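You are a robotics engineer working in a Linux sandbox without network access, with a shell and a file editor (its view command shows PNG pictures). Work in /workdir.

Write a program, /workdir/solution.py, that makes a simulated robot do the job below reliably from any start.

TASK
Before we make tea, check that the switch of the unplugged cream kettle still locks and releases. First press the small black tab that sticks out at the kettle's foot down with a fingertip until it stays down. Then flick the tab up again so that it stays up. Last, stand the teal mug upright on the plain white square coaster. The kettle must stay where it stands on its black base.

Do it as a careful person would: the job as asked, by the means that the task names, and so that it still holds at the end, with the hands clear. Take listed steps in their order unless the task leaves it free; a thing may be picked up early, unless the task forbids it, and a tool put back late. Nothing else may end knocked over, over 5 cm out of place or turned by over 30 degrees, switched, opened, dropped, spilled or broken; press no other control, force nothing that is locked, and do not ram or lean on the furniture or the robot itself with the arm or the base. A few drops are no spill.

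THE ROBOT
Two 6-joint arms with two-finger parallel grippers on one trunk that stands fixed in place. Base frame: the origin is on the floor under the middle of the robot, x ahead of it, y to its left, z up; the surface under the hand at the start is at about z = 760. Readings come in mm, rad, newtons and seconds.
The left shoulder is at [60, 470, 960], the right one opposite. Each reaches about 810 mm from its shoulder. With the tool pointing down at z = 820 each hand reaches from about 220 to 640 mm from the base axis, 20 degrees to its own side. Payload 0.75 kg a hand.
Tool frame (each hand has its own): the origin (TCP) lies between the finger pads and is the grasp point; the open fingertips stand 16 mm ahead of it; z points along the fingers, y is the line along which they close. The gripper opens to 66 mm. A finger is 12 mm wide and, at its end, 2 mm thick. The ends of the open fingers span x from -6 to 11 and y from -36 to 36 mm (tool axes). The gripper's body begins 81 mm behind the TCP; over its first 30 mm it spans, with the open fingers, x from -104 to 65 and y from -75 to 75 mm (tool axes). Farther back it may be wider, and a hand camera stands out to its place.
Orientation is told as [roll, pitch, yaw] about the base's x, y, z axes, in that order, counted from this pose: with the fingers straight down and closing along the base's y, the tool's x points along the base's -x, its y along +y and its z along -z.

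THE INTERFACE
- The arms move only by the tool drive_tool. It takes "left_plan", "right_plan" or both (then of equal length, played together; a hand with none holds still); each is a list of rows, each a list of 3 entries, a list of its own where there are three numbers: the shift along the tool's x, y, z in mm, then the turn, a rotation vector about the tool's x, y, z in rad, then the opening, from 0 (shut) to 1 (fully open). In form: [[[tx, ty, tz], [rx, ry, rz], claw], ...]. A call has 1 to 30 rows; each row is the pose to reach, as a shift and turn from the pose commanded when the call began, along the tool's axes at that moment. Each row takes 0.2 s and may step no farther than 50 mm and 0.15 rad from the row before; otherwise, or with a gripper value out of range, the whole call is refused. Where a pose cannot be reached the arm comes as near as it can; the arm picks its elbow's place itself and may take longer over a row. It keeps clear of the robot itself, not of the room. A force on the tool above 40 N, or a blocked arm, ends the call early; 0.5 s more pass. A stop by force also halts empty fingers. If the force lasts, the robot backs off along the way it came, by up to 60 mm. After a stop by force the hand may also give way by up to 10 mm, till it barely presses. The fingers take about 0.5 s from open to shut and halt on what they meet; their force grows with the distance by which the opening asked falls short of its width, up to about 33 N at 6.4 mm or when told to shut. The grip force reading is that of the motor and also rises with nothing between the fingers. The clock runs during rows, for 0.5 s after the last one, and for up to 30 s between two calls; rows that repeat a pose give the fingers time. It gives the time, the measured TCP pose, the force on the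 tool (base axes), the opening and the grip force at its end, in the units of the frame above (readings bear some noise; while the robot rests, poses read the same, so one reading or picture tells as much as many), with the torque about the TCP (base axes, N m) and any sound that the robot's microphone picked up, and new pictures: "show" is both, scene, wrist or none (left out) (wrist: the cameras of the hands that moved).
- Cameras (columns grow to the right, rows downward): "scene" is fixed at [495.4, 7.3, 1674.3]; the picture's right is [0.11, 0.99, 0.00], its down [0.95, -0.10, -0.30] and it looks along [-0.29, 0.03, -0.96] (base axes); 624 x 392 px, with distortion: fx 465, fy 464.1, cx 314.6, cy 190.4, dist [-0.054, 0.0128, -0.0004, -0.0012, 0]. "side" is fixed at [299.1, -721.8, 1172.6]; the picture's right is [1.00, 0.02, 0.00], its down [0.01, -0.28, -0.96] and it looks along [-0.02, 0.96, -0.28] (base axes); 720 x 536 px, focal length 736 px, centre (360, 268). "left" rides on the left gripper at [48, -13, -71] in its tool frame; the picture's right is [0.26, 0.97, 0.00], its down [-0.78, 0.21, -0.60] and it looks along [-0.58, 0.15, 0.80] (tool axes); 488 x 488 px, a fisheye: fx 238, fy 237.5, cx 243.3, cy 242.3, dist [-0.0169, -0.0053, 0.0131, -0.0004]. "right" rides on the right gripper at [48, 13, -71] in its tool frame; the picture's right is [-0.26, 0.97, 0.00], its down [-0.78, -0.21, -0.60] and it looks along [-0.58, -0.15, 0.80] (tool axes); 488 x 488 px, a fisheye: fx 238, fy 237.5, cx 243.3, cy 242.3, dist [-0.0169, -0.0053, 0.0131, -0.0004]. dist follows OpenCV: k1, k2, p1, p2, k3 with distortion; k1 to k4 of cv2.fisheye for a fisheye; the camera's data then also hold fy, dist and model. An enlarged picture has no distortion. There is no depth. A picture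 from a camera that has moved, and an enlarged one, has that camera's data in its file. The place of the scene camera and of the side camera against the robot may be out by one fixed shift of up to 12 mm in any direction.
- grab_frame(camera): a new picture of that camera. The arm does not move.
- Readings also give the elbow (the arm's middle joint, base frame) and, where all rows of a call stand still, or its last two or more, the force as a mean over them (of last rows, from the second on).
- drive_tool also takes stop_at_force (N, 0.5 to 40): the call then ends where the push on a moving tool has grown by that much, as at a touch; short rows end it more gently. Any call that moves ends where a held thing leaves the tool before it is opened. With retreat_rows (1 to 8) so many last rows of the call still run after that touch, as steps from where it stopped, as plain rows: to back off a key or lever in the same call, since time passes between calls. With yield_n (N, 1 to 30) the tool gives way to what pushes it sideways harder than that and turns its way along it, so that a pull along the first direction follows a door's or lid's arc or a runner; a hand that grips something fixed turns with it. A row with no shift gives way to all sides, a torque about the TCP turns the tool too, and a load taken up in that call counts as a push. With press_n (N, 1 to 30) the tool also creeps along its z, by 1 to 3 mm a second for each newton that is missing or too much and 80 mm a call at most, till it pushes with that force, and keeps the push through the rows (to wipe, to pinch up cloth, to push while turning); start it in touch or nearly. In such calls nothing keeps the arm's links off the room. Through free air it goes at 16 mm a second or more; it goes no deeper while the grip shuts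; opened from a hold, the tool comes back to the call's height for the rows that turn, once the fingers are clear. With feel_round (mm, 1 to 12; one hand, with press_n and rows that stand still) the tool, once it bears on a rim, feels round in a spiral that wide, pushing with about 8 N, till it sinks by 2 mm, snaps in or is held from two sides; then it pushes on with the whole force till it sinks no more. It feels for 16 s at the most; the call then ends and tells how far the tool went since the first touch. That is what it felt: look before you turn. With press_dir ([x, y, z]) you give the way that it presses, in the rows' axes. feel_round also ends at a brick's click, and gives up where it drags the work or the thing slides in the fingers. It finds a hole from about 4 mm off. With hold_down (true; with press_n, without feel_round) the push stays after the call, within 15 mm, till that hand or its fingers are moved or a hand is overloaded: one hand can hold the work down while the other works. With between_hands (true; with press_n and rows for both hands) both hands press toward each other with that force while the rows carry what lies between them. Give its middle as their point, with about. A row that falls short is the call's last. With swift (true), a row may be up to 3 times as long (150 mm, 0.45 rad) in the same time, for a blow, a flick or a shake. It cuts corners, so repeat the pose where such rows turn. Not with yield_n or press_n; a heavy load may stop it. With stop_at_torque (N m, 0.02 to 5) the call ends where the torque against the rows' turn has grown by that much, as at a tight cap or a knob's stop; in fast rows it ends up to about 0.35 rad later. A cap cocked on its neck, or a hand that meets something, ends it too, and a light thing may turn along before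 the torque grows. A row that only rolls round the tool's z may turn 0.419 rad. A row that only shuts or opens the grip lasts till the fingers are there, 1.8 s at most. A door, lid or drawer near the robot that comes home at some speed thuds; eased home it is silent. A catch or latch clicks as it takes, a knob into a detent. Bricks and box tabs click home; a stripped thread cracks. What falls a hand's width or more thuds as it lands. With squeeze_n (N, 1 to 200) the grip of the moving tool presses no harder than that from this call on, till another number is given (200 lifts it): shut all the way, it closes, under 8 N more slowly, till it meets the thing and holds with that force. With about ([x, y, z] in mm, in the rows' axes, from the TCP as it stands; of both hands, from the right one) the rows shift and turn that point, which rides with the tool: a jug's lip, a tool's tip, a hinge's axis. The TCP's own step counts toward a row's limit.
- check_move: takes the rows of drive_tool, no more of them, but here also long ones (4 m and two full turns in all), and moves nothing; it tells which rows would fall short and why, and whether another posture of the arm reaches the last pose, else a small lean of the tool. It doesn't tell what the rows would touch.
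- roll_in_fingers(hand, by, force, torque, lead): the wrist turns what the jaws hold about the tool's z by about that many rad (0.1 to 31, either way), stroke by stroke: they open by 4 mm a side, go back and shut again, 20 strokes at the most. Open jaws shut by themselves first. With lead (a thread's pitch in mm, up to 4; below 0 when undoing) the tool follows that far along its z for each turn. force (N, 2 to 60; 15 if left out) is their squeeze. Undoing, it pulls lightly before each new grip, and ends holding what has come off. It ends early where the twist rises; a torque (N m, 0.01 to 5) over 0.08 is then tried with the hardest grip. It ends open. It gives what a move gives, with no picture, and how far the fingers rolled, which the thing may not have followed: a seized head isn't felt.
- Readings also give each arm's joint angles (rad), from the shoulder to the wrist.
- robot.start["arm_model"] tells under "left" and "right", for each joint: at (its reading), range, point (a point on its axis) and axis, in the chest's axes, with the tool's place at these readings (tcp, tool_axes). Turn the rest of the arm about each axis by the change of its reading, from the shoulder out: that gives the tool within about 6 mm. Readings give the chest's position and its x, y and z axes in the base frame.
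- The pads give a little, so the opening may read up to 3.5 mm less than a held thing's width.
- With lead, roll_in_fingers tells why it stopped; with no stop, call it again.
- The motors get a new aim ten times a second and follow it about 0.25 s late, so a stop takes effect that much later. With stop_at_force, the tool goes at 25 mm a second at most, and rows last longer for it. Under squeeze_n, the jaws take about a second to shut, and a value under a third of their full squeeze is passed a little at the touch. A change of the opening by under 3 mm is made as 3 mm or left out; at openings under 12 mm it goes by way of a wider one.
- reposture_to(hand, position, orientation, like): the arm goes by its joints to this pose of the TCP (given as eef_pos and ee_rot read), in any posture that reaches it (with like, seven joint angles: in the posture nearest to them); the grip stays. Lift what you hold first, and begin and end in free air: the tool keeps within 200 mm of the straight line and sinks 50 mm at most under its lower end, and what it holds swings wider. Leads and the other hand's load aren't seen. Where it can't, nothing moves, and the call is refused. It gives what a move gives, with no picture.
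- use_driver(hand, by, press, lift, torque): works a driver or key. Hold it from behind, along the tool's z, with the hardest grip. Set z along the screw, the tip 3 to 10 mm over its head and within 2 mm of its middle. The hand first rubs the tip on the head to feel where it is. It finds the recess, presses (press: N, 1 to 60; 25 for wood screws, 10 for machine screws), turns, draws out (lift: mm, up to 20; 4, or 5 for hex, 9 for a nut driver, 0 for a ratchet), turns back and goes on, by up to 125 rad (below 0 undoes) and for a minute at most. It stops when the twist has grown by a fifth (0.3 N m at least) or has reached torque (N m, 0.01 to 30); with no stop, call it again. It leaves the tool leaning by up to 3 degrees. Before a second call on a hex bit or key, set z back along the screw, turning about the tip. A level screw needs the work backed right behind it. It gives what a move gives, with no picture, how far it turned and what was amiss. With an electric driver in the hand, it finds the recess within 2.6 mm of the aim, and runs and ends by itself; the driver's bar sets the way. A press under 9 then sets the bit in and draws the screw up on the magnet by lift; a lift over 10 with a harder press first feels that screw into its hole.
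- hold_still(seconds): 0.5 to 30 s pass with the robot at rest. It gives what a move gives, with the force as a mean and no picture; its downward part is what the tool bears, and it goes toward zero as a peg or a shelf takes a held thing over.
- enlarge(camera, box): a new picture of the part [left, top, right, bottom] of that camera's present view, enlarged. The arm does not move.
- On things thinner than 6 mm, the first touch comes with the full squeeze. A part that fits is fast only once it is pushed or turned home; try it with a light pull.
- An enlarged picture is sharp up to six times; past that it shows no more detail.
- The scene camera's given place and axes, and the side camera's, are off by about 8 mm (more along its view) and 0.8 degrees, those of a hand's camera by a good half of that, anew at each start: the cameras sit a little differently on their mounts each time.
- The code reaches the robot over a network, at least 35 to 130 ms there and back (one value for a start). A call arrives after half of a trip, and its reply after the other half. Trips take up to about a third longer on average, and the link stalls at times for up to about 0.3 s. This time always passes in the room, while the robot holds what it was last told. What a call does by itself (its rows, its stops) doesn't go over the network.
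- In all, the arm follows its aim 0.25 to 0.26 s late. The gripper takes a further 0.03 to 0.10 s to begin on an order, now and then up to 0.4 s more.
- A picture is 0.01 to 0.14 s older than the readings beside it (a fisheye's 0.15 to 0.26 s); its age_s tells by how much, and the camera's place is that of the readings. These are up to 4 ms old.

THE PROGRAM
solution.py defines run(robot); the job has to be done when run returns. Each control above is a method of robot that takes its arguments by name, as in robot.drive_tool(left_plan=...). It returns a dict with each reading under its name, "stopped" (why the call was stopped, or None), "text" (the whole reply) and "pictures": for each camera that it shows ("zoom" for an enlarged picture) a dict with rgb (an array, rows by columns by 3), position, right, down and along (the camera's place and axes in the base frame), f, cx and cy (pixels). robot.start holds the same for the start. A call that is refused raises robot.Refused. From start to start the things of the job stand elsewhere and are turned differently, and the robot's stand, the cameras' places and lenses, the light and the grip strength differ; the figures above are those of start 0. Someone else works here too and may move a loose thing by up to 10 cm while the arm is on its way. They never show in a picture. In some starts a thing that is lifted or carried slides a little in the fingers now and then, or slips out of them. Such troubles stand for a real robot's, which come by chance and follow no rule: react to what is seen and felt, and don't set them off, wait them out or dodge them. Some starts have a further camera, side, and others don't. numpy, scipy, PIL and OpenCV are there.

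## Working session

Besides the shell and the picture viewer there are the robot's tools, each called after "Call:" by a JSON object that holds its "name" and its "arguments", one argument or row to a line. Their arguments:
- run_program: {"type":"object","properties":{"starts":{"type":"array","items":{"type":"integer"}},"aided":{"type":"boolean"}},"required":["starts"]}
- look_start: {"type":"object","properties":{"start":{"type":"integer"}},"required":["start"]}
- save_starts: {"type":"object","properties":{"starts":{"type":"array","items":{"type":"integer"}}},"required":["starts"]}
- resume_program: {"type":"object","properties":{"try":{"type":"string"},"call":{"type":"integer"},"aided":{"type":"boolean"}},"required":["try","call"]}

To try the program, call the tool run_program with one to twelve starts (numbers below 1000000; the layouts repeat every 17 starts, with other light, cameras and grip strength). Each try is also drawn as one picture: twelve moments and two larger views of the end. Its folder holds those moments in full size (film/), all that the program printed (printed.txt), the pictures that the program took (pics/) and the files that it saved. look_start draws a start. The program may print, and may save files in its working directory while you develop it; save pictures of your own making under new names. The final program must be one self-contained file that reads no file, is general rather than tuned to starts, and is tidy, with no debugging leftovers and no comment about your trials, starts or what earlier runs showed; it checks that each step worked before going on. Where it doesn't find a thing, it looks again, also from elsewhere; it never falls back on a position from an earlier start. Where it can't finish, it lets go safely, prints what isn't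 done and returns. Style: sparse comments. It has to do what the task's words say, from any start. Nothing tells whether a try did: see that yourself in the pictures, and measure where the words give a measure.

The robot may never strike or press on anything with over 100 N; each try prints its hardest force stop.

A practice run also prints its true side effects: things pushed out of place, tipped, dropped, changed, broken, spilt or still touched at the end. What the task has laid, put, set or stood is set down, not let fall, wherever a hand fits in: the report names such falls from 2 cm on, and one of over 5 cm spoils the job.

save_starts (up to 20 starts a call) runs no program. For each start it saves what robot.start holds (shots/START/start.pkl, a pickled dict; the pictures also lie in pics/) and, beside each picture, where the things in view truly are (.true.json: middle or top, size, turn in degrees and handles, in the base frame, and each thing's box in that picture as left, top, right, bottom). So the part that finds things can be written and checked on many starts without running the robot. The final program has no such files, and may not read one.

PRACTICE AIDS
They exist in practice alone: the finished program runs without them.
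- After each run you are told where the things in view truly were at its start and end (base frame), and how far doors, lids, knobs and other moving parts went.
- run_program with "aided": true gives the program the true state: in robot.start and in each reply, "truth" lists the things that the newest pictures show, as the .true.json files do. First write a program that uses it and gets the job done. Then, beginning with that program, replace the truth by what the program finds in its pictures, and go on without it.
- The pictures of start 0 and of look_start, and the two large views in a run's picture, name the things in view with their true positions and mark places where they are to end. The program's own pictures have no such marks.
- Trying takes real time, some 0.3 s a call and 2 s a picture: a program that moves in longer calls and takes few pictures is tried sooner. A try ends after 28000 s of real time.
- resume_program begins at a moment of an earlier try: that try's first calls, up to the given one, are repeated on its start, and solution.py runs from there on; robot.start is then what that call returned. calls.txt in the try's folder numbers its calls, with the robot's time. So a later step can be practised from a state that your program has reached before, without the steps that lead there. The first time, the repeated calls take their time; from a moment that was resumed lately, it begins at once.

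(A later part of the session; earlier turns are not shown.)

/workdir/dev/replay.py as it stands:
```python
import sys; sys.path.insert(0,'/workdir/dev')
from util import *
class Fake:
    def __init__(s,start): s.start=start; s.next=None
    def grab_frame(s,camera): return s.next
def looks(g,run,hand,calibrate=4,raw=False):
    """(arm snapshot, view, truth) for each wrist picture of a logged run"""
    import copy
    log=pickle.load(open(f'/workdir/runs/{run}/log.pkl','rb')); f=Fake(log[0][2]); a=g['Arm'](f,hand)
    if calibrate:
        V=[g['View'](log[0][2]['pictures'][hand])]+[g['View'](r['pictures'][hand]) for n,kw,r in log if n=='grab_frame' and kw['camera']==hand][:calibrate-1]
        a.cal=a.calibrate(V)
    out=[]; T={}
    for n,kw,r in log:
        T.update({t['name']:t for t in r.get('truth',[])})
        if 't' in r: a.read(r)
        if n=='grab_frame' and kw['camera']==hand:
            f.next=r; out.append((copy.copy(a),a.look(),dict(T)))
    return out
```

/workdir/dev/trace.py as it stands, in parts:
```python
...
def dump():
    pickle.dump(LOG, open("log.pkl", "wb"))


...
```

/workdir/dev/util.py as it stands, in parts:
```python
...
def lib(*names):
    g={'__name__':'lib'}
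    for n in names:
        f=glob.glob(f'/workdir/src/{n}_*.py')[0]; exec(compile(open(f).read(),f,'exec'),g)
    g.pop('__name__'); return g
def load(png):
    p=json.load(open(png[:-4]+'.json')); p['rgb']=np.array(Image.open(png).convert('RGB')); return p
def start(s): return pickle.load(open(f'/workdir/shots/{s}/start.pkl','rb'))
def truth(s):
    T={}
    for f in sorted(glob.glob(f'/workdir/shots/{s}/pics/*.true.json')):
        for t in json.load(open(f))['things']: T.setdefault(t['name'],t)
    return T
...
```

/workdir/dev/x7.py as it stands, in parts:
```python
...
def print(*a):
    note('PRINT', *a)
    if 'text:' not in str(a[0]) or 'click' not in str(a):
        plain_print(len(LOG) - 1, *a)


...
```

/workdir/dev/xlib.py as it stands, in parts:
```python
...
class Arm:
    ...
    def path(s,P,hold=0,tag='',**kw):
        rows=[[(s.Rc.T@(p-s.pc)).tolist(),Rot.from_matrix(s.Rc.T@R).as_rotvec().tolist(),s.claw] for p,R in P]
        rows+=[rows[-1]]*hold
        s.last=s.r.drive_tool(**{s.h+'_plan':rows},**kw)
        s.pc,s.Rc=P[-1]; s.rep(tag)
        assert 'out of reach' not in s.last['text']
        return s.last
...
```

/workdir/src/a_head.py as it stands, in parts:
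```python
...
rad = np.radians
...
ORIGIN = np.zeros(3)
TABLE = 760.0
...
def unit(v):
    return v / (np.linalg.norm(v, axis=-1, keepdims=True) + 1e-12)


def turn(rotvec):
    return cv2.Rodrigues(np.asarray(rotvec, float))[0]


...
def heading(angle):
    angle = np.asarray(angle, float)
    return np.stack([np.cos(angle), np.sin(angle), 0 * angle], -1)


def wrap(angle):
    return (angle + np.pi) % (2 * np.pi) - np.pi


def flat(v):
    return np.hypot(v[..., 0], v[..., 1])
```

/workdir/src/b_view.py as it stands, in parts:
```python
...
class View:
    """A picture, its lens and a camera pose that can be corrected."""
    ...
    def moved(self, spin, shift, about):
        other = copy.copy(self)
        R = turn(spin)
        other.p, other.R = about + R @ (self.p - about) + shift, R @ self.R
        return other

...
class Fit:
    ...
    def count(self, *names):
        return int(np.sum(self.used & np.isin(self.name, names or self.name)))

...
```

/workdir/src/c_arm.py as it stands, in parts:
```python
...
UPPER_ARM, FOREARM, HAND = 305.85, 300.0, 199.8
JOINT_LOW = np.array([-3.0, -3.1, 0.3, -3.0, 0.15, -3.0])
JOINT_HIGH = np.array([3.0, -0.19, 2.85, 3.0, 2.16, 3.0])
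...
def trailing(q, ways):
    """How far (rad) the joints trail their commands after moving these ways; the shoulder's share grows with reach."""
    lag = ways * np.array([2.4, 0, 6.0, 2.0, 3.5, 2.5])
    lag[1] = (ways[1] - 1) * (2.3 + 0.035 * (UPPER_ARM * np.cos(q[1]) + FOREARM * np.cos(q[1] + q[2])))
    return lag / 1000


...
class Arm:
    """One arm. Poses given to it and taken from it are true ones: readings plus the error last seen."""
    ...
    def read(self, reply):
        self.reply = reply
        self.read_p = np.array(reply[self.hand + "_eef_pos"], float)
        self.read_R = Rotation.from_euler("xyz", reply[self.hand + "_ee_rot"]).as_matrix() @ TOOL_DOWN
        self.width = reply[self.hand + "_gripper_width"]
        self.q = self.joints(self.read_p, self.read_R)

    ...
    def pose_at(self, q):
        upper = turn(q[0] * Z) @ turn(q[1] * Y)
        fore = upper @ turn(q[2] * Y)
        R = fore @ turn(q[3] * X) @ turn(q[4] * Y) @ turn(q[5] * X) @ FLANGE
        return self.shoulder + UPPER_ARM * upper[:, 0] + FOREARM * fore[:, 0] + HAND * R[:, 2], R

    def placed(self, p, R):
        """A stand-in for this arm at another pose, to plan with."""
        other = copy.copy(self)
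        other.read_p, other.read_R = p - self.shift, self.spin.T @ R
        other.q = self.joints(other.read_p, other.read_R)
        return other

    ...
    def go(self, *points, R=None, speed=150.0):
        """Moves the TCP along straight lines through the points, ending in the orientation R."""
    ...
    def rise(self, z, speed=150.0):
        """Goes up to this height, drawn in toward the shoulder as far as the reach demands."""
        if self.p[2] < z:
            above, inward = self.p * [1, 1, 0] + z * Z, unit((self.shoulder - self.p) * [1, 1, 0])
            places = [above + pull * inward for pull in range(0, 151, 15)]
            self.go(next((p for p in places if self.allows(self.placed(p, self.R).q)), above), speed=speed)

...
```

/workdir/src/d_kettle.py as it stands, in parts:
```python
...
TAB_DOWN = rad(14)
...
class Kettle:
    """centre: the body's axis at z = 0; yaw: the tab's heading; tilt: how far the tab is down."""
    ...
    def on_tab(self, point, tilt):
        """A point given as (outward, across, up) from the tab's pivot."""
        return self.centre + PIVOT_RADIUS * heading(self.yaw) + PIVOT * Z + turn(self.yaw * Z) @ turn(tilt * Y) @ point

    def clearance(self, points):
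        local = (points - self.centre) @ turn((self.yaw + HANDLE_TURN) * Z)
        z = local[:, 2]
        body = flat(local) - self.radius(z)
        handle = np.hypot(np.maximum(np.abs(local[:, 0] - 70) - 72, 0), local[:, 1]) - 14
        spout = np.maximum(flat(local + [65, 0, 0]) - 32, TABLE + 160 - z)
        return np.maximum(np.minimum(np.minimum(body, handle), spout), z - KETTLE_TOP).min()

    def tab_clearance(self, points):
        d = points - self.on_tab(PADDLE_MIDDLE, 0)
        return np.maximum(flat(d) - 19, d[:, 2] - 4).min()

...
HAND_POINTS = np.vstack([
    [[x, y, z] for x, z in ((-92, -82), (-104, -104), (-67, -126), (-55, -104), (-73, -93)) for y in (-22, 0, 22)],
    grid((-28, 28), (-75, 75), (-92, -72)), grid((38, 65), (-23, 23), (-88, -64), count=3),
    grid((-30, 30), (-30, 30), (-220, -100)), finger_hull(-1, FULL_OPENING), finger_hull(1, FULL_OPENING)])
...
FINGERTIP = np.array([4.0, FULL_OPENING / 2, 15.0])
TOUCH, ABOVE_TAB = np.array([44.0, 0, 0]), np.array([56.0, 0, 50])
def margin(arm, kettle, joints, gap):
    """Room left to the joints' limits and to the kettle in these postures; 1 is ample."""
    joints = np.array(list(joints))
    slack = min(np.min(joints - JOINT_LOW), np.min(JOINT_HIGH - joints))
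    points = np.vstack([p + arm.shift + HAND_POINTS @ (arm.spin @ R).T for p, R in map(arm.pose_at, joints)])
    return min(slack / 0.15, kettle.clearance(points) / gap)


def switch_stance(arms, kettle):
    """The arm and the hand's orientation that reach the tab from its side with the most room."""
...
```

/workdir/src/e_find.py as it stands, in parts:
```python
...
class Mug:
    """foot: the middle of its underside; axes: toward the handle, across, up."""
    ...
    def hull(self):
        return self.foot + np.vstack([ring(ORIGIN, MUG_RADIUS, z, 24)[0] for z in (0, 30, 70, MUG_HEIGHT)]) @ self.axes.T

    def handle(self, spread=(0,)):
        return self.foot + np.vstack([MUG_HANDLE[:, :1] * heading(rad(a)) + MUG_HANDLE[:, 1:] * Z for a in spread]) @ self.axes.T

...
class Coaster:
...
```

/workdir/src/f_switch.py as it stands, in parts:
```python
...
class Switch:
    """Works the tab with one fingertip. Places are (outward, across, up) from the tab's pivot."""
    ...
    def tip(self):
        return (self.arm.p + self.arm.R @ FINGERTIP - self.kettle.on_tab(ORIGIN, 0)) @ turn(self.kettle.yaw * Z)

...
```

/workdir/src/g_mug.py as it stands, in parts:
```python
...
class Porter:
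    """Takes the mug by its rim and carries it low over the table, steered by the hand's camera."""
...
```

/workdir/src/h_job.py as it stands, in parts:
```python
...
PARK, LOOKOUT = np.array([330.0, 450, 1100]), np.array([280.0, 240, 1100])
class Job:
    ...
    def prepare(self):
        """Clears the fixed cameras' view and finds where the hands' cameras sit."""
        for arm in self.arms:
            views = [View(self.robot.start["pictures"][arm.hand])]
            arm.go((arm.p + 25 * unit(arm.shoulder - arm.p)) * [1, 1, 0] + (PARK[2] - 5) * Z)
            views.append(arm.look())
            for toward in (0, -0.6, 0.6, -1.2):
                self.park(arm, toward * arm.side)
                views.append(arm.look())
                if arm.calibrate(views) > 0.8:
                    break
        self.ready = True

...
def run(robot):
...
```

Call:
{"name": "run_program", "arguments": {
  "starts": [153,155,159,160,161,166],
  "aided": true
}}

```text
start 153: the program ran to its end; ended at 181 s after 115 calls; force stops 0; side effects: none; picture: runs/015_start153/film.png
truly, at the start (base frame, mm): kettle switch middle [397.0, 169.0, 798.0], turned to 0.0 degrees (shut 0.0, open 14.0); mug middle [418.0, -135.0, 807.0], turned -41.0 degrees; blank coaster middle [292.0, 1.0, 762.0], turned 0.0 degrees; kettle lid middle [354.0, 270.0, 975.0], turned to -0.0 degrees (shut 0.0, open 82.0); kettle middle [381.0, 267.0, 874.0], turned -5.0 degrees; kettle base middle [350.0, 270.0, 771.0], turned -5.0 degrees; kettle cord middle [345.0, 423.0, 769.0]; gift tag middle [530.0, 100.0, 761.0], turned -86.0 degrees; kettle plug middle [390.0, 470.0, 774.0], turned -90.0 degrees; gift tag middle [530.0, 30.0, 761.0], turned -88.0 degrees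; gift tag middle [645.0, 100.0, 761.0], turned -85.0 degrees
truly, at the end (base frame, mm): kettle switch middle [397.0, 169.0, 798.0], turned to 0.0 degrees (shut 0.0, open 14.0); mug middle [308.0, -4.0, 811.0], turned -35.0 degrees; blank coaster middle [292.0, 2.0, 762.0], turned -1.0 degrees; kettle lid middle [354.0, 270.0, 975.0], turned to -0.0 degrees (shut 0.0, open 82.0); kettle middle [381.0, 267.0, 874.0], turned -5.0 degrees; kettle plug middle [390.0, 470.0, 774.0], turned -90.0 degrees; kettle cord middle [345.0, 423.0, 769.0]; seal press lever middle [637.0, 530.0, 912.0], turned to -0.0 degrees (shut 0.0, open 38.0); tape dispenser middle [520.0, -380.0, 796.0], turned -90.0 degrees; kettle base middle [350.0, 270.0, 771.0], turned -5.0 degrees; foil press power switch middle [605.0, -413.0, 796.0], slid to 0.0 (shut 0.0, open 12.0); hole punch lever middle [638.0, 680.0, 883.0], turned to -0.0 degrees (shut 0.0, open 32.0)
truly, parts that move: kettle switch turns from 0 (shut) to 14 (open) degrees: 0 at the start, 0 to 14 on the way, 0 at the end; kettle lid turns from 0 (shut) to 82 (open) degrees: -0 at the start, -0 to -0 on the way, -0 at the end; seal press lever turns from 0 (shut) to 38 (open) degrees: -0 at the start, -0 to -0 on the way, -0 at the end; hole punch lever turns from 0 (shut) to 32 (open) degrees: -0 at the start, -0 to -0 on the way, -0 at the end; foil press power switch slides from 0 (shut) to 12 (open) mm: 0 at the start, 0 to 0 on the way, 0 at the end; embosser plate slides from 0 (shut) to 185 (open) mm: 0 at the start, 0 to 0 on the way, 0 at the end; embosser roller turns from 0 (shut) to 360 (open) degrees: 0 at the start, 0 to 0 on the way, 0 at the end
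fault noscene ['scene', 'right', 'left', 'side']
115 done

start 155: the program ran to its end; ended at 173 s after 113 calls; force stops 0; side effects: none; picture: runs/015_start155/film.png
truly, at the start (base frame, mm): kettle switch middle [447.0, 169.0, 798.0], turned to 0.0 degrees (shut 0.0, open 14.0); mug middle [504.0, -96.0, 807.0], turned -17.0 degrees; blank coaster middle [338.0, -41.0, 762.0], turned -10.0 degrees; kettle lid middle [403.0, 270.0, 975.0], turned to -0.0 degrees (shut 0.0, open 82.0); kettle middle [431.0, 267.0, 874.0], turned -5.0 degrees; kettle base middle [400.0, 270.0, 771.0], turned -5.0 degrees; kettle cord middle [394.0, 423.0, 769.0]; gift tag middle [580.0, 100.0, 761.0], turned -86.0 degrees; gift tag middle [580.0, 30.0, 761.0], turned -88.0 degrees; gift tag middle [695.0, 100.0, 761.0], turned -85.0 degrees; seal press lever middle [687.0, 530.0, 912.0], turned to -0.0 degrees (shut 0.0, open 38.0); tape dispenser middle [570.0, -380.0, 796.0], turned -90.0 degrees; blank card middle [750.0, 215.0, 761.0], turned -89.0 degrees; embosser plate middle [705.0, -170.0, 796.0], slid to 0.0 (shut 0.0, open 185.0)
truly, at the end (base frame, mm): kettle switch middle [447.0, 169.0, 798.0], turned to 0.0 degrees (shut 0.0, open 14.0); mug middle [357.0, -43.0, 811.0], turned -6.0 degrees; blank coaster middle [338.0, -41.0, 762.0], turned -11.0 degrees; kettle lid middle [404.0, 270.0, 975.0], turned to -0.0 degrees (shut 0.0, open 82.0); kettle middle [431.0, 267.0, 874.0], turned -5.0 degrees; kettle cord middle [394.0, 423.0, 769.0]; kettle plug middle [440.0, 470.0, 774.0], turned -90.0 degrees; kettle base middle [400.0, 270.0, 771.0], turned -5.0 degrees; tape dispenser middle [570.0, -380.0, 796.0], turned -90.0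 degrees; seal press lever middle [687.0, 530.0, 912.0], turned to -0.0 degrees (shut 0.0, open 38.0); foil press power switch middle [655.0, -413.0, 796.0], slid to 0.0 (shut 0.0, open 12.0)
truly, parts that move: kettle switch turns from 0 (shut) to 14 (open) degrees: 0 at the start, 0 to 14 on the way, 0 at the end; kettle lid turns from 0 (shut) to 82 (open) degrees: -0 at the start, -0 to -0 on the way, -0 at the end; seal press lever turns from 0 (shut) to 38 (open) degrees: -0 at the start, -0 to -0 on the way, -0 at the end; embosser plate slides from 0 (shut) to 185 (open) mm: 0 at the start, 0 to 0 on the way, 0 at the end; foil press power switch slides from 0 (shut) to 12 (open) mm: 0 at the start, 0 to 0 on the way, 0 at the end; embosser roller turns from 0 (shut) to 360 (open) degrees: 0 at the start, 0 to 0 on the way, 0 at the end
fault noscene ['scene', 'right', 'left', 'side']
113 done

start 159: the program ran to its end; ended at 34 s after 41 calls; force stops 0; side effects: none; picture: runs/015_start159/film.png
truly, at the start (base frame, mm): kettle switch middle [397.0, 169.0, 798.0], turned to 0.0 degrees (shut 0.0, open 14.0); mug middle [406.0, 58.0, 807.0], turned -1.0 degrees; blank coaster middle [256.0, 40.0, 762.0], turned 72.0 degrees; kettle lid middle [354.0, 270.0, 975.0], turned to -0.0 degrees (shut 0.0, open 82.0); kettle middle [381.0, 267.0, 874.0], turned -5.0 degrees; gift tag middle [530.0, 30.0, 761.0], turned -88.0 degrees; gift tag middle [530.0, 100.0, 761.0], turned -86.0 degrees; kettle base middle [350.0, 270.0, 771.0], turned -5.0 degrees; embosser plate middle [655.0, -170.0, 796.0], slid to 0.0 (shut 0.0, open 185.0); gift tag middle [645.0, 100.0, 761.0], turned -85.0 degrees; kettle cord middle [345.0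, 423.0, 769.0]; bookmark middle [710.0, 20.0, 761.0], turned -90.0 degrees
truly, at the end (base frame, mm): kettle switch middle [397.0, 169.0, 798.0], turned to 0.0 degrees (shut 0.0, open 14.0); mug middle [406.0, 58.0, 807.0], turned -1.0 degrees; blank coaster middle [256.0, 40.0, 762.0], turned 72.0 degrees; kettle lid middle [354.0, 270.0, 975.0], turned to -0.0 degrees (shut 0.0, open 82.0); kettle middle [381.0, 267.0, 874.0], turned -5.0 degrees; kettle plug middle [390.0, 470.0, 774.0], turned -90.0 degrees; kettle cord middle [345.0, 423.0, 769.0]; seal press lever middle [637.0, 530.0, 912.0], turned to -0.0 degrees (shut 0.0, open 38.0); tape dispenser middle [520.0, -380.0, 796.0], turned -90.0 degrees; kettle base middle [350.0, 270.0, 771.0], turned -5.0 degrees; foil press power switch middle [605.0, -413.0, 796.0], slid to 0.0 (shut 0.0, open 12.0); hole punch lever middle [638.0, 680.0, 883.0], turned to -0.0 degrees (shut 0.0, open 32.0)
truly, parts that move: kettle switch turns from 0 (shut) to 14 (open) degrees: 0 at the start, 0 to 0 on the way, 0 at the end; kettle lid turns from 0 (shut) to 82 (open) degrees: -0 at the start, -0 to -0 on the way, -0 at the end; embosser plate slides from 0 (shut) to 185 (open) mm: 0 at the start, 0 to 0 on the way, 0 at the end; seal press lever turns from 0 (shut) to 38 (open) degrees: -0 at the start, -0 to -0 on the way, -0 at the end; hole punch lever turns from 0 (shut) to 32 (open) degrees: -0 at the start, -0 to -0 on the way, -0 at the end; foil press power switch slides from 0 (shut) to 12 (open) mm: 0 at the start, 0 to 0 on the way, 0 at the end
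fault blind ['scene', 'right', 'left', 'side']
4 the right arm does not reach [ 339.  -46. 1095.]
8 the right arm does not reach [ 339.  -46. 1095.]
12 the right arm does not reach [ 339.  -46. 1095.]
16 the right arm does not reach [ 339.  -46. 1095.]
20 the right arm does not reach [ 339.  -46. 1095.]
24 the right arm does not reach [ 339.  -46. 1095.]
28 the right arm does not reach [ 339.  -46. 1095.]
32 the right arm does not reach [ 339.  -46. 1095.]
36 the right arm does not reach [ 339.  -46. 1095.]
40 the right arm does not reach [ 339.  -46. 1095.]
41 not done: press the tab down; flick the tab up; stand the mug on the coaster

start 160: the program ran to its end; ended at 151 s after 106 calls; force stops 0; side effects: none; picture: runs/015_start160/film.png
truly, at the start (base frame, mm): kettle switch middle [447.0, 119.0, 798.0], turned to 0.0 degrees (shut 0.0, open 14.0); mug middle [390.0, -164.0, 807.0], turned -13.0 degrees; blank coaster middle [460.0, 37.0, 762.0], turned -8.0 degrees; kettle lid middle [403.0, 220.0, 975.0], turned to -0.0 degrees (shut 0.0, open 82.0); kettle middle [431.0, 217.0, 874.0], turned -5.0 degrees; kettle base middle [400.0, 220.0, 771.0], turned -5.0 degrees; kettle cord middle [394.0, 373.0, 769.0]; gift tag middle [580.0, 50.0, 761.0], turned -86.0 degrees; kettle plug middle [440.0, 420.0, 774.0], turned -90.0 degrees; gift tag middle [580.0, -20.0, 761.0], turned -88.0 degrees
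truly, at the end (base frame, mm): kettle switch middle [447.0, 119.0, 798.0], turned to 0.0 degrees (shut 0.0, open 14.0); mug middle [480.0, 38.0, 811.0], turned -14.0 degrees; blank coaster middle [461.0, 37.0, 762.0], turned -8.0 degrees; kettle lid middle [404.0, 220.0, 975.0], turned to -0.0 degrees (shut 0.0, open 82.0); kettle plug middle [440.0, 420.0, 774.0], turned -90.0 degrees; kettle cord middle [394.0, 373.0, 769.0]; kettle middle [431.0, 217.0, 874.0], turned -5.0 degrees; tape dispenser middle [570.0, -430.0, 796.0], turned -90.0 degrees; seal press lever middle [687.0, 480.0, 912.0], turned to -0.0 degrees (shut 0.0, open 38.0); kettle base middle [400.0, 220.0, 771.0], turned -5.0 degrees; foil press power switch middle [655.0, -463.0, 796.0], slid to 0.0 (shut 0.0, open 12.0)
truly, parts that move: kettle switch turns from 0 (shut) to 14 (open) degrees: 0 at the start, 0 to 14 on the way, 0 at the end; kettle lid turns from 0 (shut) to 82 (open) degrees: -0 at the start, -0 to -0 on the way, -0 at the end; seal press lever turns from 0 (shut) to 38 (open) degrees: -0 at the start, -0 to -0 on the way, -0 at the end; foil press power switch slides from 0 (shut) to 12 (open) mm: 0 at the start, 0 to 0 on the way, 0 at the end; embosser plate slides from 0 (shut) to 185 (open) mm: 0 at the start, 0 to 0 on the way, 0 at the end
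fault noscene ['scene', 'right', 'left', 'side']
106 done

start 161: the program ran to its end; ended at 278 s after 143 calls; force stops 0; side effects: none; picture: runs/015_start161/film.png
truly, at the start (base frame, mm): kettle switch middle [397.0, 69.0, 798.0], turned to 0.0 degrees (shut 0.0, open 14.0); mug middle [377.0, -71.0, 807.0], turned -48.0 degrees; blank coaster middle [255.0, -12.0, 762.0], turned 6.0 degrees; kettle lid middle [353.0, 170.0, 975.0], turned to -0.0 degrees (shut 0.0, open 82.0); kettle middle [381.0, 167.0, 874.0], turned -5.0 degrees; kettle base middle [350.0, 170.0, 771.0], turned -5.0 degrees; kettle cord middle [344.0, 323.0, 769.0]; gift tag middle [530.0, -70.0, 761.0], turned -88.0 degrees; gift tag middle [530.0, 0.0, 761.0], turned -86.0 degrees; kettle plug middle [390.0, 370.0, 774.0], turned -90.0 degrees; embosser plate middle [655.0, -270.0, 796.0], slid to 0.0 (shut 0.0, open 185.0); gift tag middle [645.0, 0.0, 761.0], turned -85.0 degrees; seal press lever middle [637.0, 430.0, 912.0], turned to -0.0 degrees (shut 0.0, open 38.0); card table left drawer middle [458.0, 345.0, 654.0], slid to 0.0 (shut 0.0, open 360.0)
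truly, at the end (base frame, mm): kettle switch middle [397.0, 69.0, 798.0], turned to 0.0 degrees (shut 0.0, open 14.0); mug middle [377.0, -71.0, 807.0], turned -48.0 degrees; blank coaster middle [255.0, -12.0, 762.0], turned 6.0 degrees; kettle lid middle [353.0, 170.0, 975.0], turned to -0.0 degrees (shut 0.0, open 82.0); kettle plug middle [390.0, 370.0, 774.0], turned -90.0 degrees; kettle cord middle [344.0, 323.0, 769.0]; seal press lever middle [637.0, 430.0, 912.0], turned to -0.0 degrees (shut 0.0, open 38.0); tape dispenser middle [520.0, -480.0, 796.0], turned -90.0 degrees; kettle middle [381.0, 167.0, 874.0], turned -5.0 degrees; hole punch lever middle [637.0, 580.0, 883.0], turned to -0.0 degrees (shut 0.0, open 32.0); foil press power switch middle [605.0, -513.0, 796.0], slid to 0.0 (shut 0.0, open 12.0); kettle base middle [350.0, 170.0, 771.0], turned -5.0 degrees
truly, parts that move: kettle switch turns from 0 (shut) to 14 (open) degrees: 0 at the start, 0 to 0 on the way, 0 at the end; kettle lid turns from 0 (shut) to 82 (open) degrees: -0 at the start, -0 to -0 on the way, -0 at the end; embosser plate slides from 0 (shut) to 185 (open) mm: 0 at the start, 0 to 0 on the way, 0 at the end; seal press lever turns from 0 (shut) to 38 (open) degrees: -0 at the start, -0 to -0 on the way, -0 at the end; card table left drawer slides from 0 (shut) to 360 (open) mm: 0 at the start, 0 to 0 on the way, 0 at the end; hole punch lever turns from 0 (shut) to 32 (open) degrees: -0 at the start, -0 to -0 on the way, -0 at the end; foil press power switch slides from 0 (shut) to 12 (open) mm: 0 at the start, 0 to 0 on the way, 0 at the end; seal press ram slides from 0 (shut) to 16 (open) mm: -0 at the start, -0 to -0 on the way, -0 at the end
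fault noscene ['scene', 'right', 'left', 'side']
23 there is no room to take the mug to its place
38 there is no room to take the mug to its place
53 there is no room to take the mug to its place
68 there is no room to take the mug to its place
83 there is no room to take the mug to its place
98 there is no room to take the mug to its place
113 there is no room to take the mug to its place
128 there is no room to take the mug to its place
143 there is no room to take the mug to its place
143 not done: press the tab down; flick the tab up; stand the mug on the coaster

start 166: the program ran to its end; ended at 232 s after 170 calls; force stops 0; side effects: none; picture: runs/015_start166/film.png
truly, at the start (base frame, mm): kettle switch middle [447.0, 69.0, 798.0], turned to 0.0 degrees (shut 0.0, open 14.0); mug middle [457.0, -92.0, 807.0], turned -104.0 degrees; blank coaster middle [331.0, -184.0, 762.0], turned -51.0 degrees; kettle lid middle [403.0, 170.0, 975.0], turned to -0.0 degrees (shut 0.0, open 82.0); kettle middle [431.0, 167.0, 874.0], turned -5.0 degrees; kettle base middle [400.0, 170.0, 771.0], turned -5.0 degrees; gift tag middle [580.0, -70.0, 761.0], turned -88.0 degrees; gift tag middle [580.0, 0.0, 761.0], turned -86.0 degrees; kettle cord middle [394.0, 323.0, 769.0]; embosser plate middle [705.0, -270.0, 796.0], slid to 0.0 (shut 0.0, open 185.0); tape dispenser middle [570.0, -480.0, 796.0], turned -90.0 degrees; kettle plug middle [440.0, 370.0, 774.0], turned -90.0 degrees
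truly, at the end (base frame, mm): kettle switch middle [448.0, 70.0, 798.0], turned to 0.0 degrees (shut 0.0, open 14.0); mug middle [325.0, -199.0, 811.0], turned -115.0 degrees; blank coaster middle [332.0, -183.0, 762.0], turned -51.0 degrees; kettle lid middle [404.0, 171.0, 975.0], turned to -0.0 degrees (shut 0.0, open 82.0); kettle plug middle [440.0, 370.0, 774.0], turned -90.0 degrees; kettle cord middle [394.0, 323.0, 769.0]; kettle middle [432.0, 168.0, 874.0], turned -5.0 degrees; tape dispenser middle [570.0, -480.0, 796.0], turned -90.0 degrees; seal press lever middle [687.0, 430.0, 912.0], turned to -0.0 degrees (shut 0.0, open 38.0); kettle base middle [400.0, 170.0, 771.0], turned -5.0 degrees; hole punch lever middle [687.0, 580.0, 883.0], turned to -0.0 degrees (shut 0.0, open 32.0)
truly, parts that move: kettle switch turns from 0 (shut) to 14 (open) degrees: 0 at the start, 0 to 14 on the way, 0 at the end; kettle lid turns from 0 (shut) to 82 (open) degrees: -0 at the start, -0 to -0 on the way, -0 at the end; embosser plate slides from 0 (shut) to 185 (open) mm: 0 at the start, 0 to 0 on the way, 0 at the end; seal press lever turns from 0 (shut) to 38 (open) degrees: -0 at the start, -0 to -0 on the way, -0 at the end; hole punch lever turns from 0 (shut) to 32 (open) degrees: -0 at the start, -0 to -0 on the way, -0 at the end; embosser roller turns from 0 (shut) to 360 (open) degrees: 0 at the start, 0 to 0 on the way, 0 at the end; foil press power switch slides from 0 (shut) to 12 (open) mm: 0 at the start, 0 to 0 on the way, 0 at the end
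fault blind ['scene', 'right', 'left', 'side']
170 done
```

```bash
cd /workdir && head -8 runs/015_start161/notes.txt | cut -c1-200; grep -h survey runs/015_start1{53,55,60,66}/notes.txt; python - <<'EOF'
import pickle,glob,numpy as np
np.set_printoptions(precision=0,suppress=True)
S=[pickle.load(open(f,'rb')) for f in glob.glob('/workdir/shots/*/start.pkl')]+[pickle.load(open(f,'rb'))[0][2] for f in glob.glob('/workdir/runs/01[1-5]*/log.pkl')]
for h in ('left','right'):
    P=np.array([s[h+'_eef_pos'] for s in S]); print(h,len(P),P.min(0),P.max(0), np.abs([s[h+'_ee_rot'] for s in S]).max(0)*57)
print(sum('side' in s['pictures'] for s in S))
pickle.dump([{k:v for k,v in s.items() if k!='pictures'} for s in S],open('/workdir/dev/starts.pkl','wb'))
s=pickle.load(open('/workdir/runs/015_start159/log.pkl','rb'))[0][2]; print(s['right_eef_pos'],s['right_joint angles'] if 'right_joint angles' in s else [k for k in s])
EOF
cat dev/plan3.py | head -30; ls shots | tr '\n' ' '
```

```text
4 cal left 0.88828313
8 cal right 0.97461164
23 survey [330.  161.1   0. ] 294.0 [372.9 -62.1 760. ] [267.4 -22.4 764. ]
23 log failed take AttributeError("'NoneType' object has no attribute 'tilt'")
23 PRINT there is no room to take the mug to its place
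38 survey [331.4 161.1   0. ] 294.0 [372.8 -62.  760. ] [267.2 -23.1 764. ]
38 log failed take AttributeError("'NoneType' object has no attribute 'tilt'")
38 PRINT there is no room to take the mug to its place
23 survey [343.5 264.9   0. ] 291.0 [ 411.9 -117.   760. ] [297.5   4.9 764. ]
76 survey [343.5 264.9   0. ] 291.0 [ 411.9 -117.   760. ] [297.5   4.8 764. ]
25 survey [424.6 283.3   0. ] 294.0 [ 468.3 -107.8  760. ] [341.3 -57.7 764. ]
82 survey [424.6 283.3   0. ] 294.0 [ 467.8 -108.   760. ] [341.1 -57.8 764. ]
10 survey [399.6 207.6   0. ] 295.0 [ 378. -172.  760.] [459.1  27.5 764. ]
63 survey [399.6 207.6   0. ] 295.0 [ 378.1 -172.   760. ] [459.   27.5 764. ]
20 survey [429.8 187.6   0. ] 297.0 [445.8 -88.2 760. ] [ 341.6 -185.6  764. ]
69 survey [429.7 187.2   0. ] 297.0 [ 553.6 -149.3  760. ] [ 340.9 -186.1  764. ]
128 survey [429.7 187.2   0. ] 297.0 [ 551.1 -153.1  760. ] [ 341.1 -185.3  764. ]
left 63 [ 262.   64. 1027.] [ 404.  401. 1146.] [1. 1. 0.]
right 63 [ 265. -204. 1026.] [ 370.  -25. 1103.] [1. 1. 0.]
63
[353.1, -25.2, 1026.4] [0.988, 0.754, 0.0, 0.518, 0.0, 1.883, 0.986]
import sys,time; sys.path.insert(0,'dev')
from replay import *
g=lib('a','b','c','d','e','f','g'); globals().update(g)
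for s in range(17):
    T=truth(s); a=Arm(Fake(start(0)),'right'); k=Kettle(np.array(T['kettle base']['centre']),rad(-65)); y=rad(T['mug']['yaw'])
    m=Mug(np.r_[T['mug']['centre'][:2],760.]-19*heading(y),turn(y*Z)); goal=np.r_[T['blank coaster']['centre'][:2],764.]
    t=time.time(); h=plan_hold(a,k,m,goal); sc=0
    print(s,'%.2f'%sc,'side',h.side,np.degrees([h.tilt,h.take,h.give]).round(),a.placed(*h.pose(m.foot,h.take)).q,a.placed(*h.pose(goal,h.give)).q,'%.1fs'%(time.time()-t))
0 1 10 11 12 13 14 15 16 2 3 4 5 6 7 8 9 
```

```bash
cd /workdir && python - <<'EOF'
def sub(path, old, new):
    s = open(path).read()
    assert s.count(old) == 1, (path, old, s.count(old))
    open(path, 'w').write(s.replace(old, new))
sub('src/h_job.py', '''            arm.go((arm.p + 25 * unit(arm.shoulder - arm.p)) * [1, 1, 0] + (PARK[2] - 5) * Z)
''', '''            arm.rise(max(PARK[2] - 5, arm.p[2] + 20))
''')
EOF
cat > dev/mc.py <<'EOF'
import sys,time,re,io,contextlib,traceback; sys.path.insert(0,'/workdir/dev')
from replay import *
import copy
from multiprocessing import Pool
g=lib('a','b','c','d','e','f','g','h'); g['__name__']='x'
for k,v in list(g.items()):
    if not k.startswith('__'): globals()[k]=v
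STARTS=pickle.load(open('/workdir/dev/starts.pkl','rb')); SHOT={s:start(s) for s in range(17)}; TR={s:truth(s) for s in range(17)}
class W: pass
def play(self,aims):
    for a in aims:
        p,R=self.pose_at(a); P=p+HAND_POINTS@R.T; upper=turn(a[0]*Z)@turn(a[1]*Y); el=self.shoulder+UPPER_ARM*upper[:,0]; wr=p-HAND*R[:,2]
        def rec(k,v):
            if v<W.gap.get(k,(1e9,))[0]: W.gap[k]=(round(v),W.phase)
        rec('hand-kettle',W.k.clearance(P)); rec('arm-kettle',W.k.clearance(np.linspace(el,wr,12))-30)
        if W.phase!='switch': rec('hand-tab',W.k.tab_clearance(P))
        if W.held is not None:
            W.m=W.held.moved(R,p,ORIGIN); H=np.vstack([W.m.hull(),W.m.handle()]); rec('mug-kettle',W.k.clearance(H)); rec('mug-tab',W.k.tab_clearance(H))
        elif W.phase!='porter':
            d=P-W.m.foot; rec('hand-mug',min(np.maximum(flat(d)-39,d[:,2]-95).min(),np.linalg.norm(P[:,None]-W.m.handle(),axis=-1).min()-6))
        if W.phase!='switch': rec('hand-table',P[:,2].min()-TABLE)
    self.aim=aims[-1]; self.q=self.aim-trailing(self.aim,self.ways); self.read_p,self.read_R=self.pose_at(self.q); self.reply={'text':'','stopped':None}; return True
def grip(self,o):
    self.opening=o; self.width=o or 4
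    if o==0 and W.held is None: W.held=W.m.moved(self.R.T,-self.p,self.p)
    if o and W.held is not None: W.m=Mug(W.m.foot*[1,1,0]+TABLE*Z,W.m.axes); W.held=None
Arm.play,Arm.grip,Arm.look,Arm.calibrate=play,grip,lambda s:None,lambda s,v:1
def see(self,first=False):
    W.phase='switch'; t=self.kettle.tilt; self.kettle=Kettle(W.k.centre,W.k.yaw,t); tip=self.tip
    if abs(tip[1])<3 and -10<tip[2]<3 and not W.pressed: self.kettle.tilt=TAB_DOWN; W.pressed=True
    if W.pressed and tip[0]<48 and -17<tip[2]<-8: self.kettle.tilt=0
Switch.see=see
def see_mug(self):
    W.phase='porter'
    if W.shift is not None and self.arm.p[2]<TABLE+170: W.m=Mug(W.shift,W.m.axes); W.shift=None
    d=flat(W.m.foot-self.mug.foot); self.mug=Mug(W.m.foot,W.m.axes); return d,None
def see_held(self): self.in_hand=W.held; self.mug=self.in_hand.moved(self.arm.R,self.arm.p,ORIGIN)
def see_coaster(self,v): self.coaster=W.c; return True
def set_down(self): self.arm.go(self.arm.p-(self.mug.foot[2]-TABLE-2)*Z); self.mug=self.in_hand.moved(self.arm.R,self.arm.p,ORIGIN)
Porter.see_mug,Porter.see_held,Porter.see_coaster,Porter.set_down=see_mug,see_held,see_coaster,set_down
def survey(self,*names):
    W.phase='park'; self.clear_hands(); e=W.err+W.rng.normal(size=3)*[.3,.3,0]; W.phase='travel'
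    if 'kettle' in names: self.kettle=Kettle(W.k.centre+e+W.kerr,W.k.yaw+W.yerr)
    self.mug=Mug(W.m.foot+e,W.m.axes); self.coaster=Coaster(W.c.middle+e,0); self.view=W.view
Job.survey=survey; Job.fixed_view=lambda s,c:None
g['find_mug']=lambda v,*a:(1,Mug(W.m.foot+W.err,W.m.axes),None)
ch=Job.clear_hands
def clear_hands(s): W.phase='park'; ch(s)
Job.clear_hands=clear_hands
class Refused(Exception): pass
def free(foot,ax,k,c,gap=10):
    m=Mug(foot,ax); H=np.vstack([m.hull(),m.handle()])
    return min(k.clearance(H),k.tab_clearance(H),flat(H-k.centre).min()-90)>gap and flat(H-c.middle).min()>60
def one(seed):
    rng=W.rng=np.random.default_rng(seed); s=seed%17; T=TR[s]; W.k=Kettle(np.r_[T['kettle base']['centre'][:2],0.],rad(295))
    if MODE=='own':
        y=rad(T['mug']['yaw']); W.m=Mug(np.r_[T['mug']['centre'][:2],760.]-19*heading(y),turn(y*Z)); W.c=Coaster(np.r_[T['blank coaster']['centre'][:2],0.],0)
    else:
        while True:
            W.c=Coaster(np.array([rng.uniform(250,470),rng.uniform(-200,60),0]),0); W.m=Mug(np.array([rng.uniform(330,550),rng.uniform(-210,80),760]),turn(rng.uniform(0,7)*Z))
            if flat(W.c.middle-W.k.centre)>180 and free(W.m.foot,W.m.axes,W.k,W.c) and 120<flat(W.m.foot-W.c.middle)<260 and W.k.tab_clearance(W.c.middle[None])>55: break
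    W.shift=None
    if rng.random()<.6:
        for _ in range(99):
            f=W.m.foot+rng.uniform(40,100)*heading(rng.uniform(0,7))
            if free(f,W.m.axes,W.k,W.c): W.shift=f; break
    desc='k %s m %s %.0f c %s to %s'%(W.k.centre[:2],W.m.foot[:2].round(),np.degrees(np.arctan2(W.m.axes[1,0],W.m.axes[0,0])),W.c.middle[:2].round(),None if W.shift is None else W.shift[:2].round())
    W.err,W.kerr,W.yerr=rng.normal(size=3)*[10,10,0],rng.normal(size=3)*[3,3,0],rng.normal()*.02
    W.view=View(SHOT[s]['pictures']['scene']); W.gap={}; W.held=None; W.pressed=False; W.phase='prepare'
    st=dict(STARTS[rng.integers(len(STARTS))],pictures=SHOT[s]['pictures']); r=Fake(st); r.Refused=Refused
    out=io.StringIO()
    with contextlib.redirect_stdout(out):
        try: run(r)
        except Exception: print(traceback.format_exc())
    L=list(dict.fromkeys(out.getvalue().strip().split('\n')))
    return seed,s,desc,L,W.gap
if __name__=='__main__':
    MODE=sys.argv[1]; seeds=range(int(sys.argv[2]),int(sys.argv[3])) if len(sys.argv)==4 else [int(a) for a in sys.argv[4:]]; bad=0; least={}
    for seed,s,desc,L,gap in Pool(2).imap(one,seeds):
        tight={k:v for k,v in gap.items() if v[0]<6}; bad+=L[-1]!='done'
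        for k,v in gap.items(): least[k]=min(least.get(k,v),v)
        if L!=['done'] or tight: print(seed,'L%d'%s,desc,[l[:60] for l in L[:3]+L[3:][-1:]],tight,flush=True)
    print('failed',bad,'of',len(seeds),least)
EOF
time OMP_NUM_THREADS=1 timeout 570 python dev/mc.py own 0 170
```

```text
65 L14 k [350. 170.] m [ 429. -155.] -50 c [270. -26.] to [ 367. -120.] ['the right arm does not reach [387.  24. 820.]', 'not done: flick the tab up; stand the mug on the coaster'] {}
99 L14 k [350. 170.] m [ 429. -155.] -50 c [270. -26.] to [ 362. -187.] ['the right arm does not reach [403.  61. 884.]', 'not done: press the tab down; flick the tab up; stand the mu'] {}
167 L14 k [350. 170.] m [ 429. -155.] -50 c [270. -26.] to [ 378. -216.] ['the right arm does not reach [403.  61. 884.]', 'the right arm does not reach [372.  -7. 974.]', 'the right arm does not reach [371.  -7. 974.]', 'not done: press the tab down; flick the tab up; stand the mu'] {}
failed 3 of 170 {'hand-kettle': (10, 'switch'), 'arm-kettle': (24, 'switch'), 'hand-tab': (23, 'park'), 'hand-mug': (52, 'switch'), 'hand-table': (57, 'porter'), 'mug-kettle': (62, 'porter'), 'mug-tab': (22, 'porter')}
real	2m28.658s
user	4m41.265s
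sys	0m1.148s
```

```bash
cd /workdir && cat > dev/st.py <<'EOF'
import sys; sys.path.insert(0,'dev')
from replay import *
g=lib('a','b','c','d','e','f','g','h'); globals().update(g)
f=Fake(start(0)); arms=Arm(f,'left'),Arm(f,'right')
def room(arm,k,R):
    top, low = k.on_tab(TOUCH, 0) + 15 * Z, k.on_tab(TOUCH, TAB_DOWN) - 20 * Z; toward=np.arctan2(R[1,2],R[0,2])
    J=np.array([arm.placed(tip - R @ FINGERTIP, R).q for tip in (top, low, low - 25 * heading(toward))])
    sl=np.minimum(J-JOINT_LOW,JOINT_HIGH-J).min(0); hi=arm.placed(k.on_tab(ABOVE_TAB,0)-R@FINGERTIP,R).q; hs=np.minimum(hi-JOINT_LOW,JOINT_HIGH-hi)
    return '%.2f (j%d %.2f; above j%d %.2f) slant %d tilt %d'%(margin(arm,k,J,20),sl.argmin(),sl.min(),hs.argmin(),hs.min(),round(np.degrees(wrap(toward-k.yaw))),round(np.degrees(np.arccos(-R[2,2]))))
for x in (330,350,375,400,420):
    for y in (150,170,195,220,270,290):
        k=Kettle(np.array([x,y,0.]),rad(295)); print(x,y,switch_stance(arms,k)[0].hand,'|',' | '.join(room(a,k,switch_stance([a],k)[1]) for a in arms))
EOF
python dev/st.py
```

```text
330 150 right | 0.38 (j1 0.09; above j1 0.21) slant 105 tilt 55 | 0.80 (j4 0.12; above j4 0.09) slant 110 tilt 55
330 170 left | 0.70 (j1 0.10; above j1 0.24) slant 110 tilt 55 | 0.80 (j4 0.13; above j4 0.11) slant 110 tilt 55
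330 195 left | 0.86 (j1 0.14; above j1 0.28) slant 115 tilt 55 | 0.80 (j4 0.14; above j4 0.14) slant 110 tilt 55
330 220 left | 1.07 (j1 0.16; above j5 0.29) slant 120 tilt 55 | 1.15 (j4 0.21; above j4 0.32) slant 145 tilt 50
330 270 left | 1.44 (j1 0.27; above j5 0.39) slant 125 tilt 55 | 0.75 (j1 0.11; above j4 0.21) slant 115 tilt 55
330 290 left | 1.44 (j1 0.32; above j5 0.41) slant 125 tilt 55 | 0.32 (j1 0.05; above j1 0.23) slant 140 tilt 55
350 150 right | 0.36 (j1 0.05; above j1 0.17) slant 105 tilt 55 | 0.69 (j5 0.10; above j5 -0.13) slant 135 tilt 55
350 170 left | 0.49 (j1 0.07; above j1 0.20) slant 110 tilt 55 | 0.63 (j4 0.09; above j4 0.08) slant 110 tilt 55
350 195 left | 0.80 (j1 0.17; above j1 0.30) slant 110 tilt 55 | 1.14 (j5 0.17; above j4 0.35) slant 145 tilt 50
350 220 left | 0.97 (j1 0.18; above j5 0.23) slant 115 tilt 55 | 1.15 (j1 0.19; above j1 0.36) slant 145 tilt 50
350 270 left | 1.44 (j1 0.24; above j5 0.34) slant 125 tilt 55 | 0.56 (j1 0.08; above j4 0.21) slant 115 tilt 55
350 290 left | 1.44 (j1 0.29; above j5 0.37) slant 125 tilt 55 | 0.05 (j1 0.01; above j1 0.19) slant 135 tilt 55
375 150 right | 0.04 (j1 0.01; above j1 0.10) slant 105 tilt 55 | 0.58 (j4 0.13; above j5 -0.09) slant 135 tilt 55
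375 170 right | 0.38 (j1 0.10; above j1 0.21) slant 105 tilt 55 | 0.77 (j5 0.11; above j4 0.39) slant 145 tilt 50
375 195 left | 0.80 (j1 0.13; above j1 0.25) slant 110 tilt 55 | 1.31 (j4 0.20; above j4 0.32) slant 140 tilt 50
375 220 left | 0.94 (j1 0.14; above j5 0.17) slant 115 tilt 55 | 1.05 (j1 0.16; above j1 0.32) slant 140 tilt 50
375 270 left | 1.37 (j1 0.24; above j5 0.27) slant 120 tilt 55 | 0.22 (j1 0.03; above j1 0.21) slant 135 tilt 55
375 290 left | 1.44 (j1 0.25; above j5 0.31) slant 125 tilt 55 | -0.46 (j1 -0.07; above j1 0.13) slant 125 tilt 55
400 150 right | -0.07 (j1 0.04; above j5 0.09) slant 100 tilt 55 | 0.70 (j5 0.11; above j1 0.43) slant 145 tilt 50
400 170 right | 0.33 (j1 0.05; above j1 0.15) slant 105 tilt 55 | 1.34 (j5 0.23; above j4 0.36) slant 140 tilt 50
400 195 right | 0.56 (j1 0.08; above j1 0.20) slant 110 tilt 55 | 1.15 (j1 0.17; above j1 0.33) slant 140 tilt 50
400 220 left | 0.80 (j1 0.17; above j5 0.29) slant 110 tilt 55 | 0.83 (j4 0.12; above j4 0.23) slant 135 tilt 55
400 270 left | 1.35 (j1 0.20; above j5 0.21) slant 120 tilt 55 | -0.21 (j1 -0.03; above j1 0.15) slant 125 tilt 55
400 290 left | 1.40 (j1 0.21; above j5 0.25) slant 125 tilt 55 | -1.98 (j2 -0.30; above j2 -0.30) slant 100 tilt 55
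420 150 right | -0.08 (j1 -0.01; above j5 0.02) slant 100 tilt 55 | 1.31 (j4 0.20; above j4 0.31) slant 135 tilt 50
420 170 right | 0.01 (j1 0.00; above j1 0.08) slant 105 tilt 55 | 1.00 (j5 0.17; above j4 0.31) slant 135 tilt 50
420 195 right | 0.38 (j1 0.11; above j5 0.18) slant 105 tilt 55 | 1.00 (j1 0.15; above j1 0.31) slant 135 tilt 50
420 220 left | 0.80 (j1 0.14; above j5 0.24) slant 110 tilt 55 | 0.64 (j1 0.10; above j1 0.27) slant 135 tilt 55
420 270 left | 1.09 (j1 0.16; above j5 0.16) slant 120 tilt 55 | -0.83 (j1 -0.12; above j1 0.08) slant 125 tilt 55
420 290 left | 1.37 (j1 0.22; above j5 0.19) slant 120 tilt 55 | -1.98 (j2 -0.30; above j2 -0.30) slant 100 tilt 55
```

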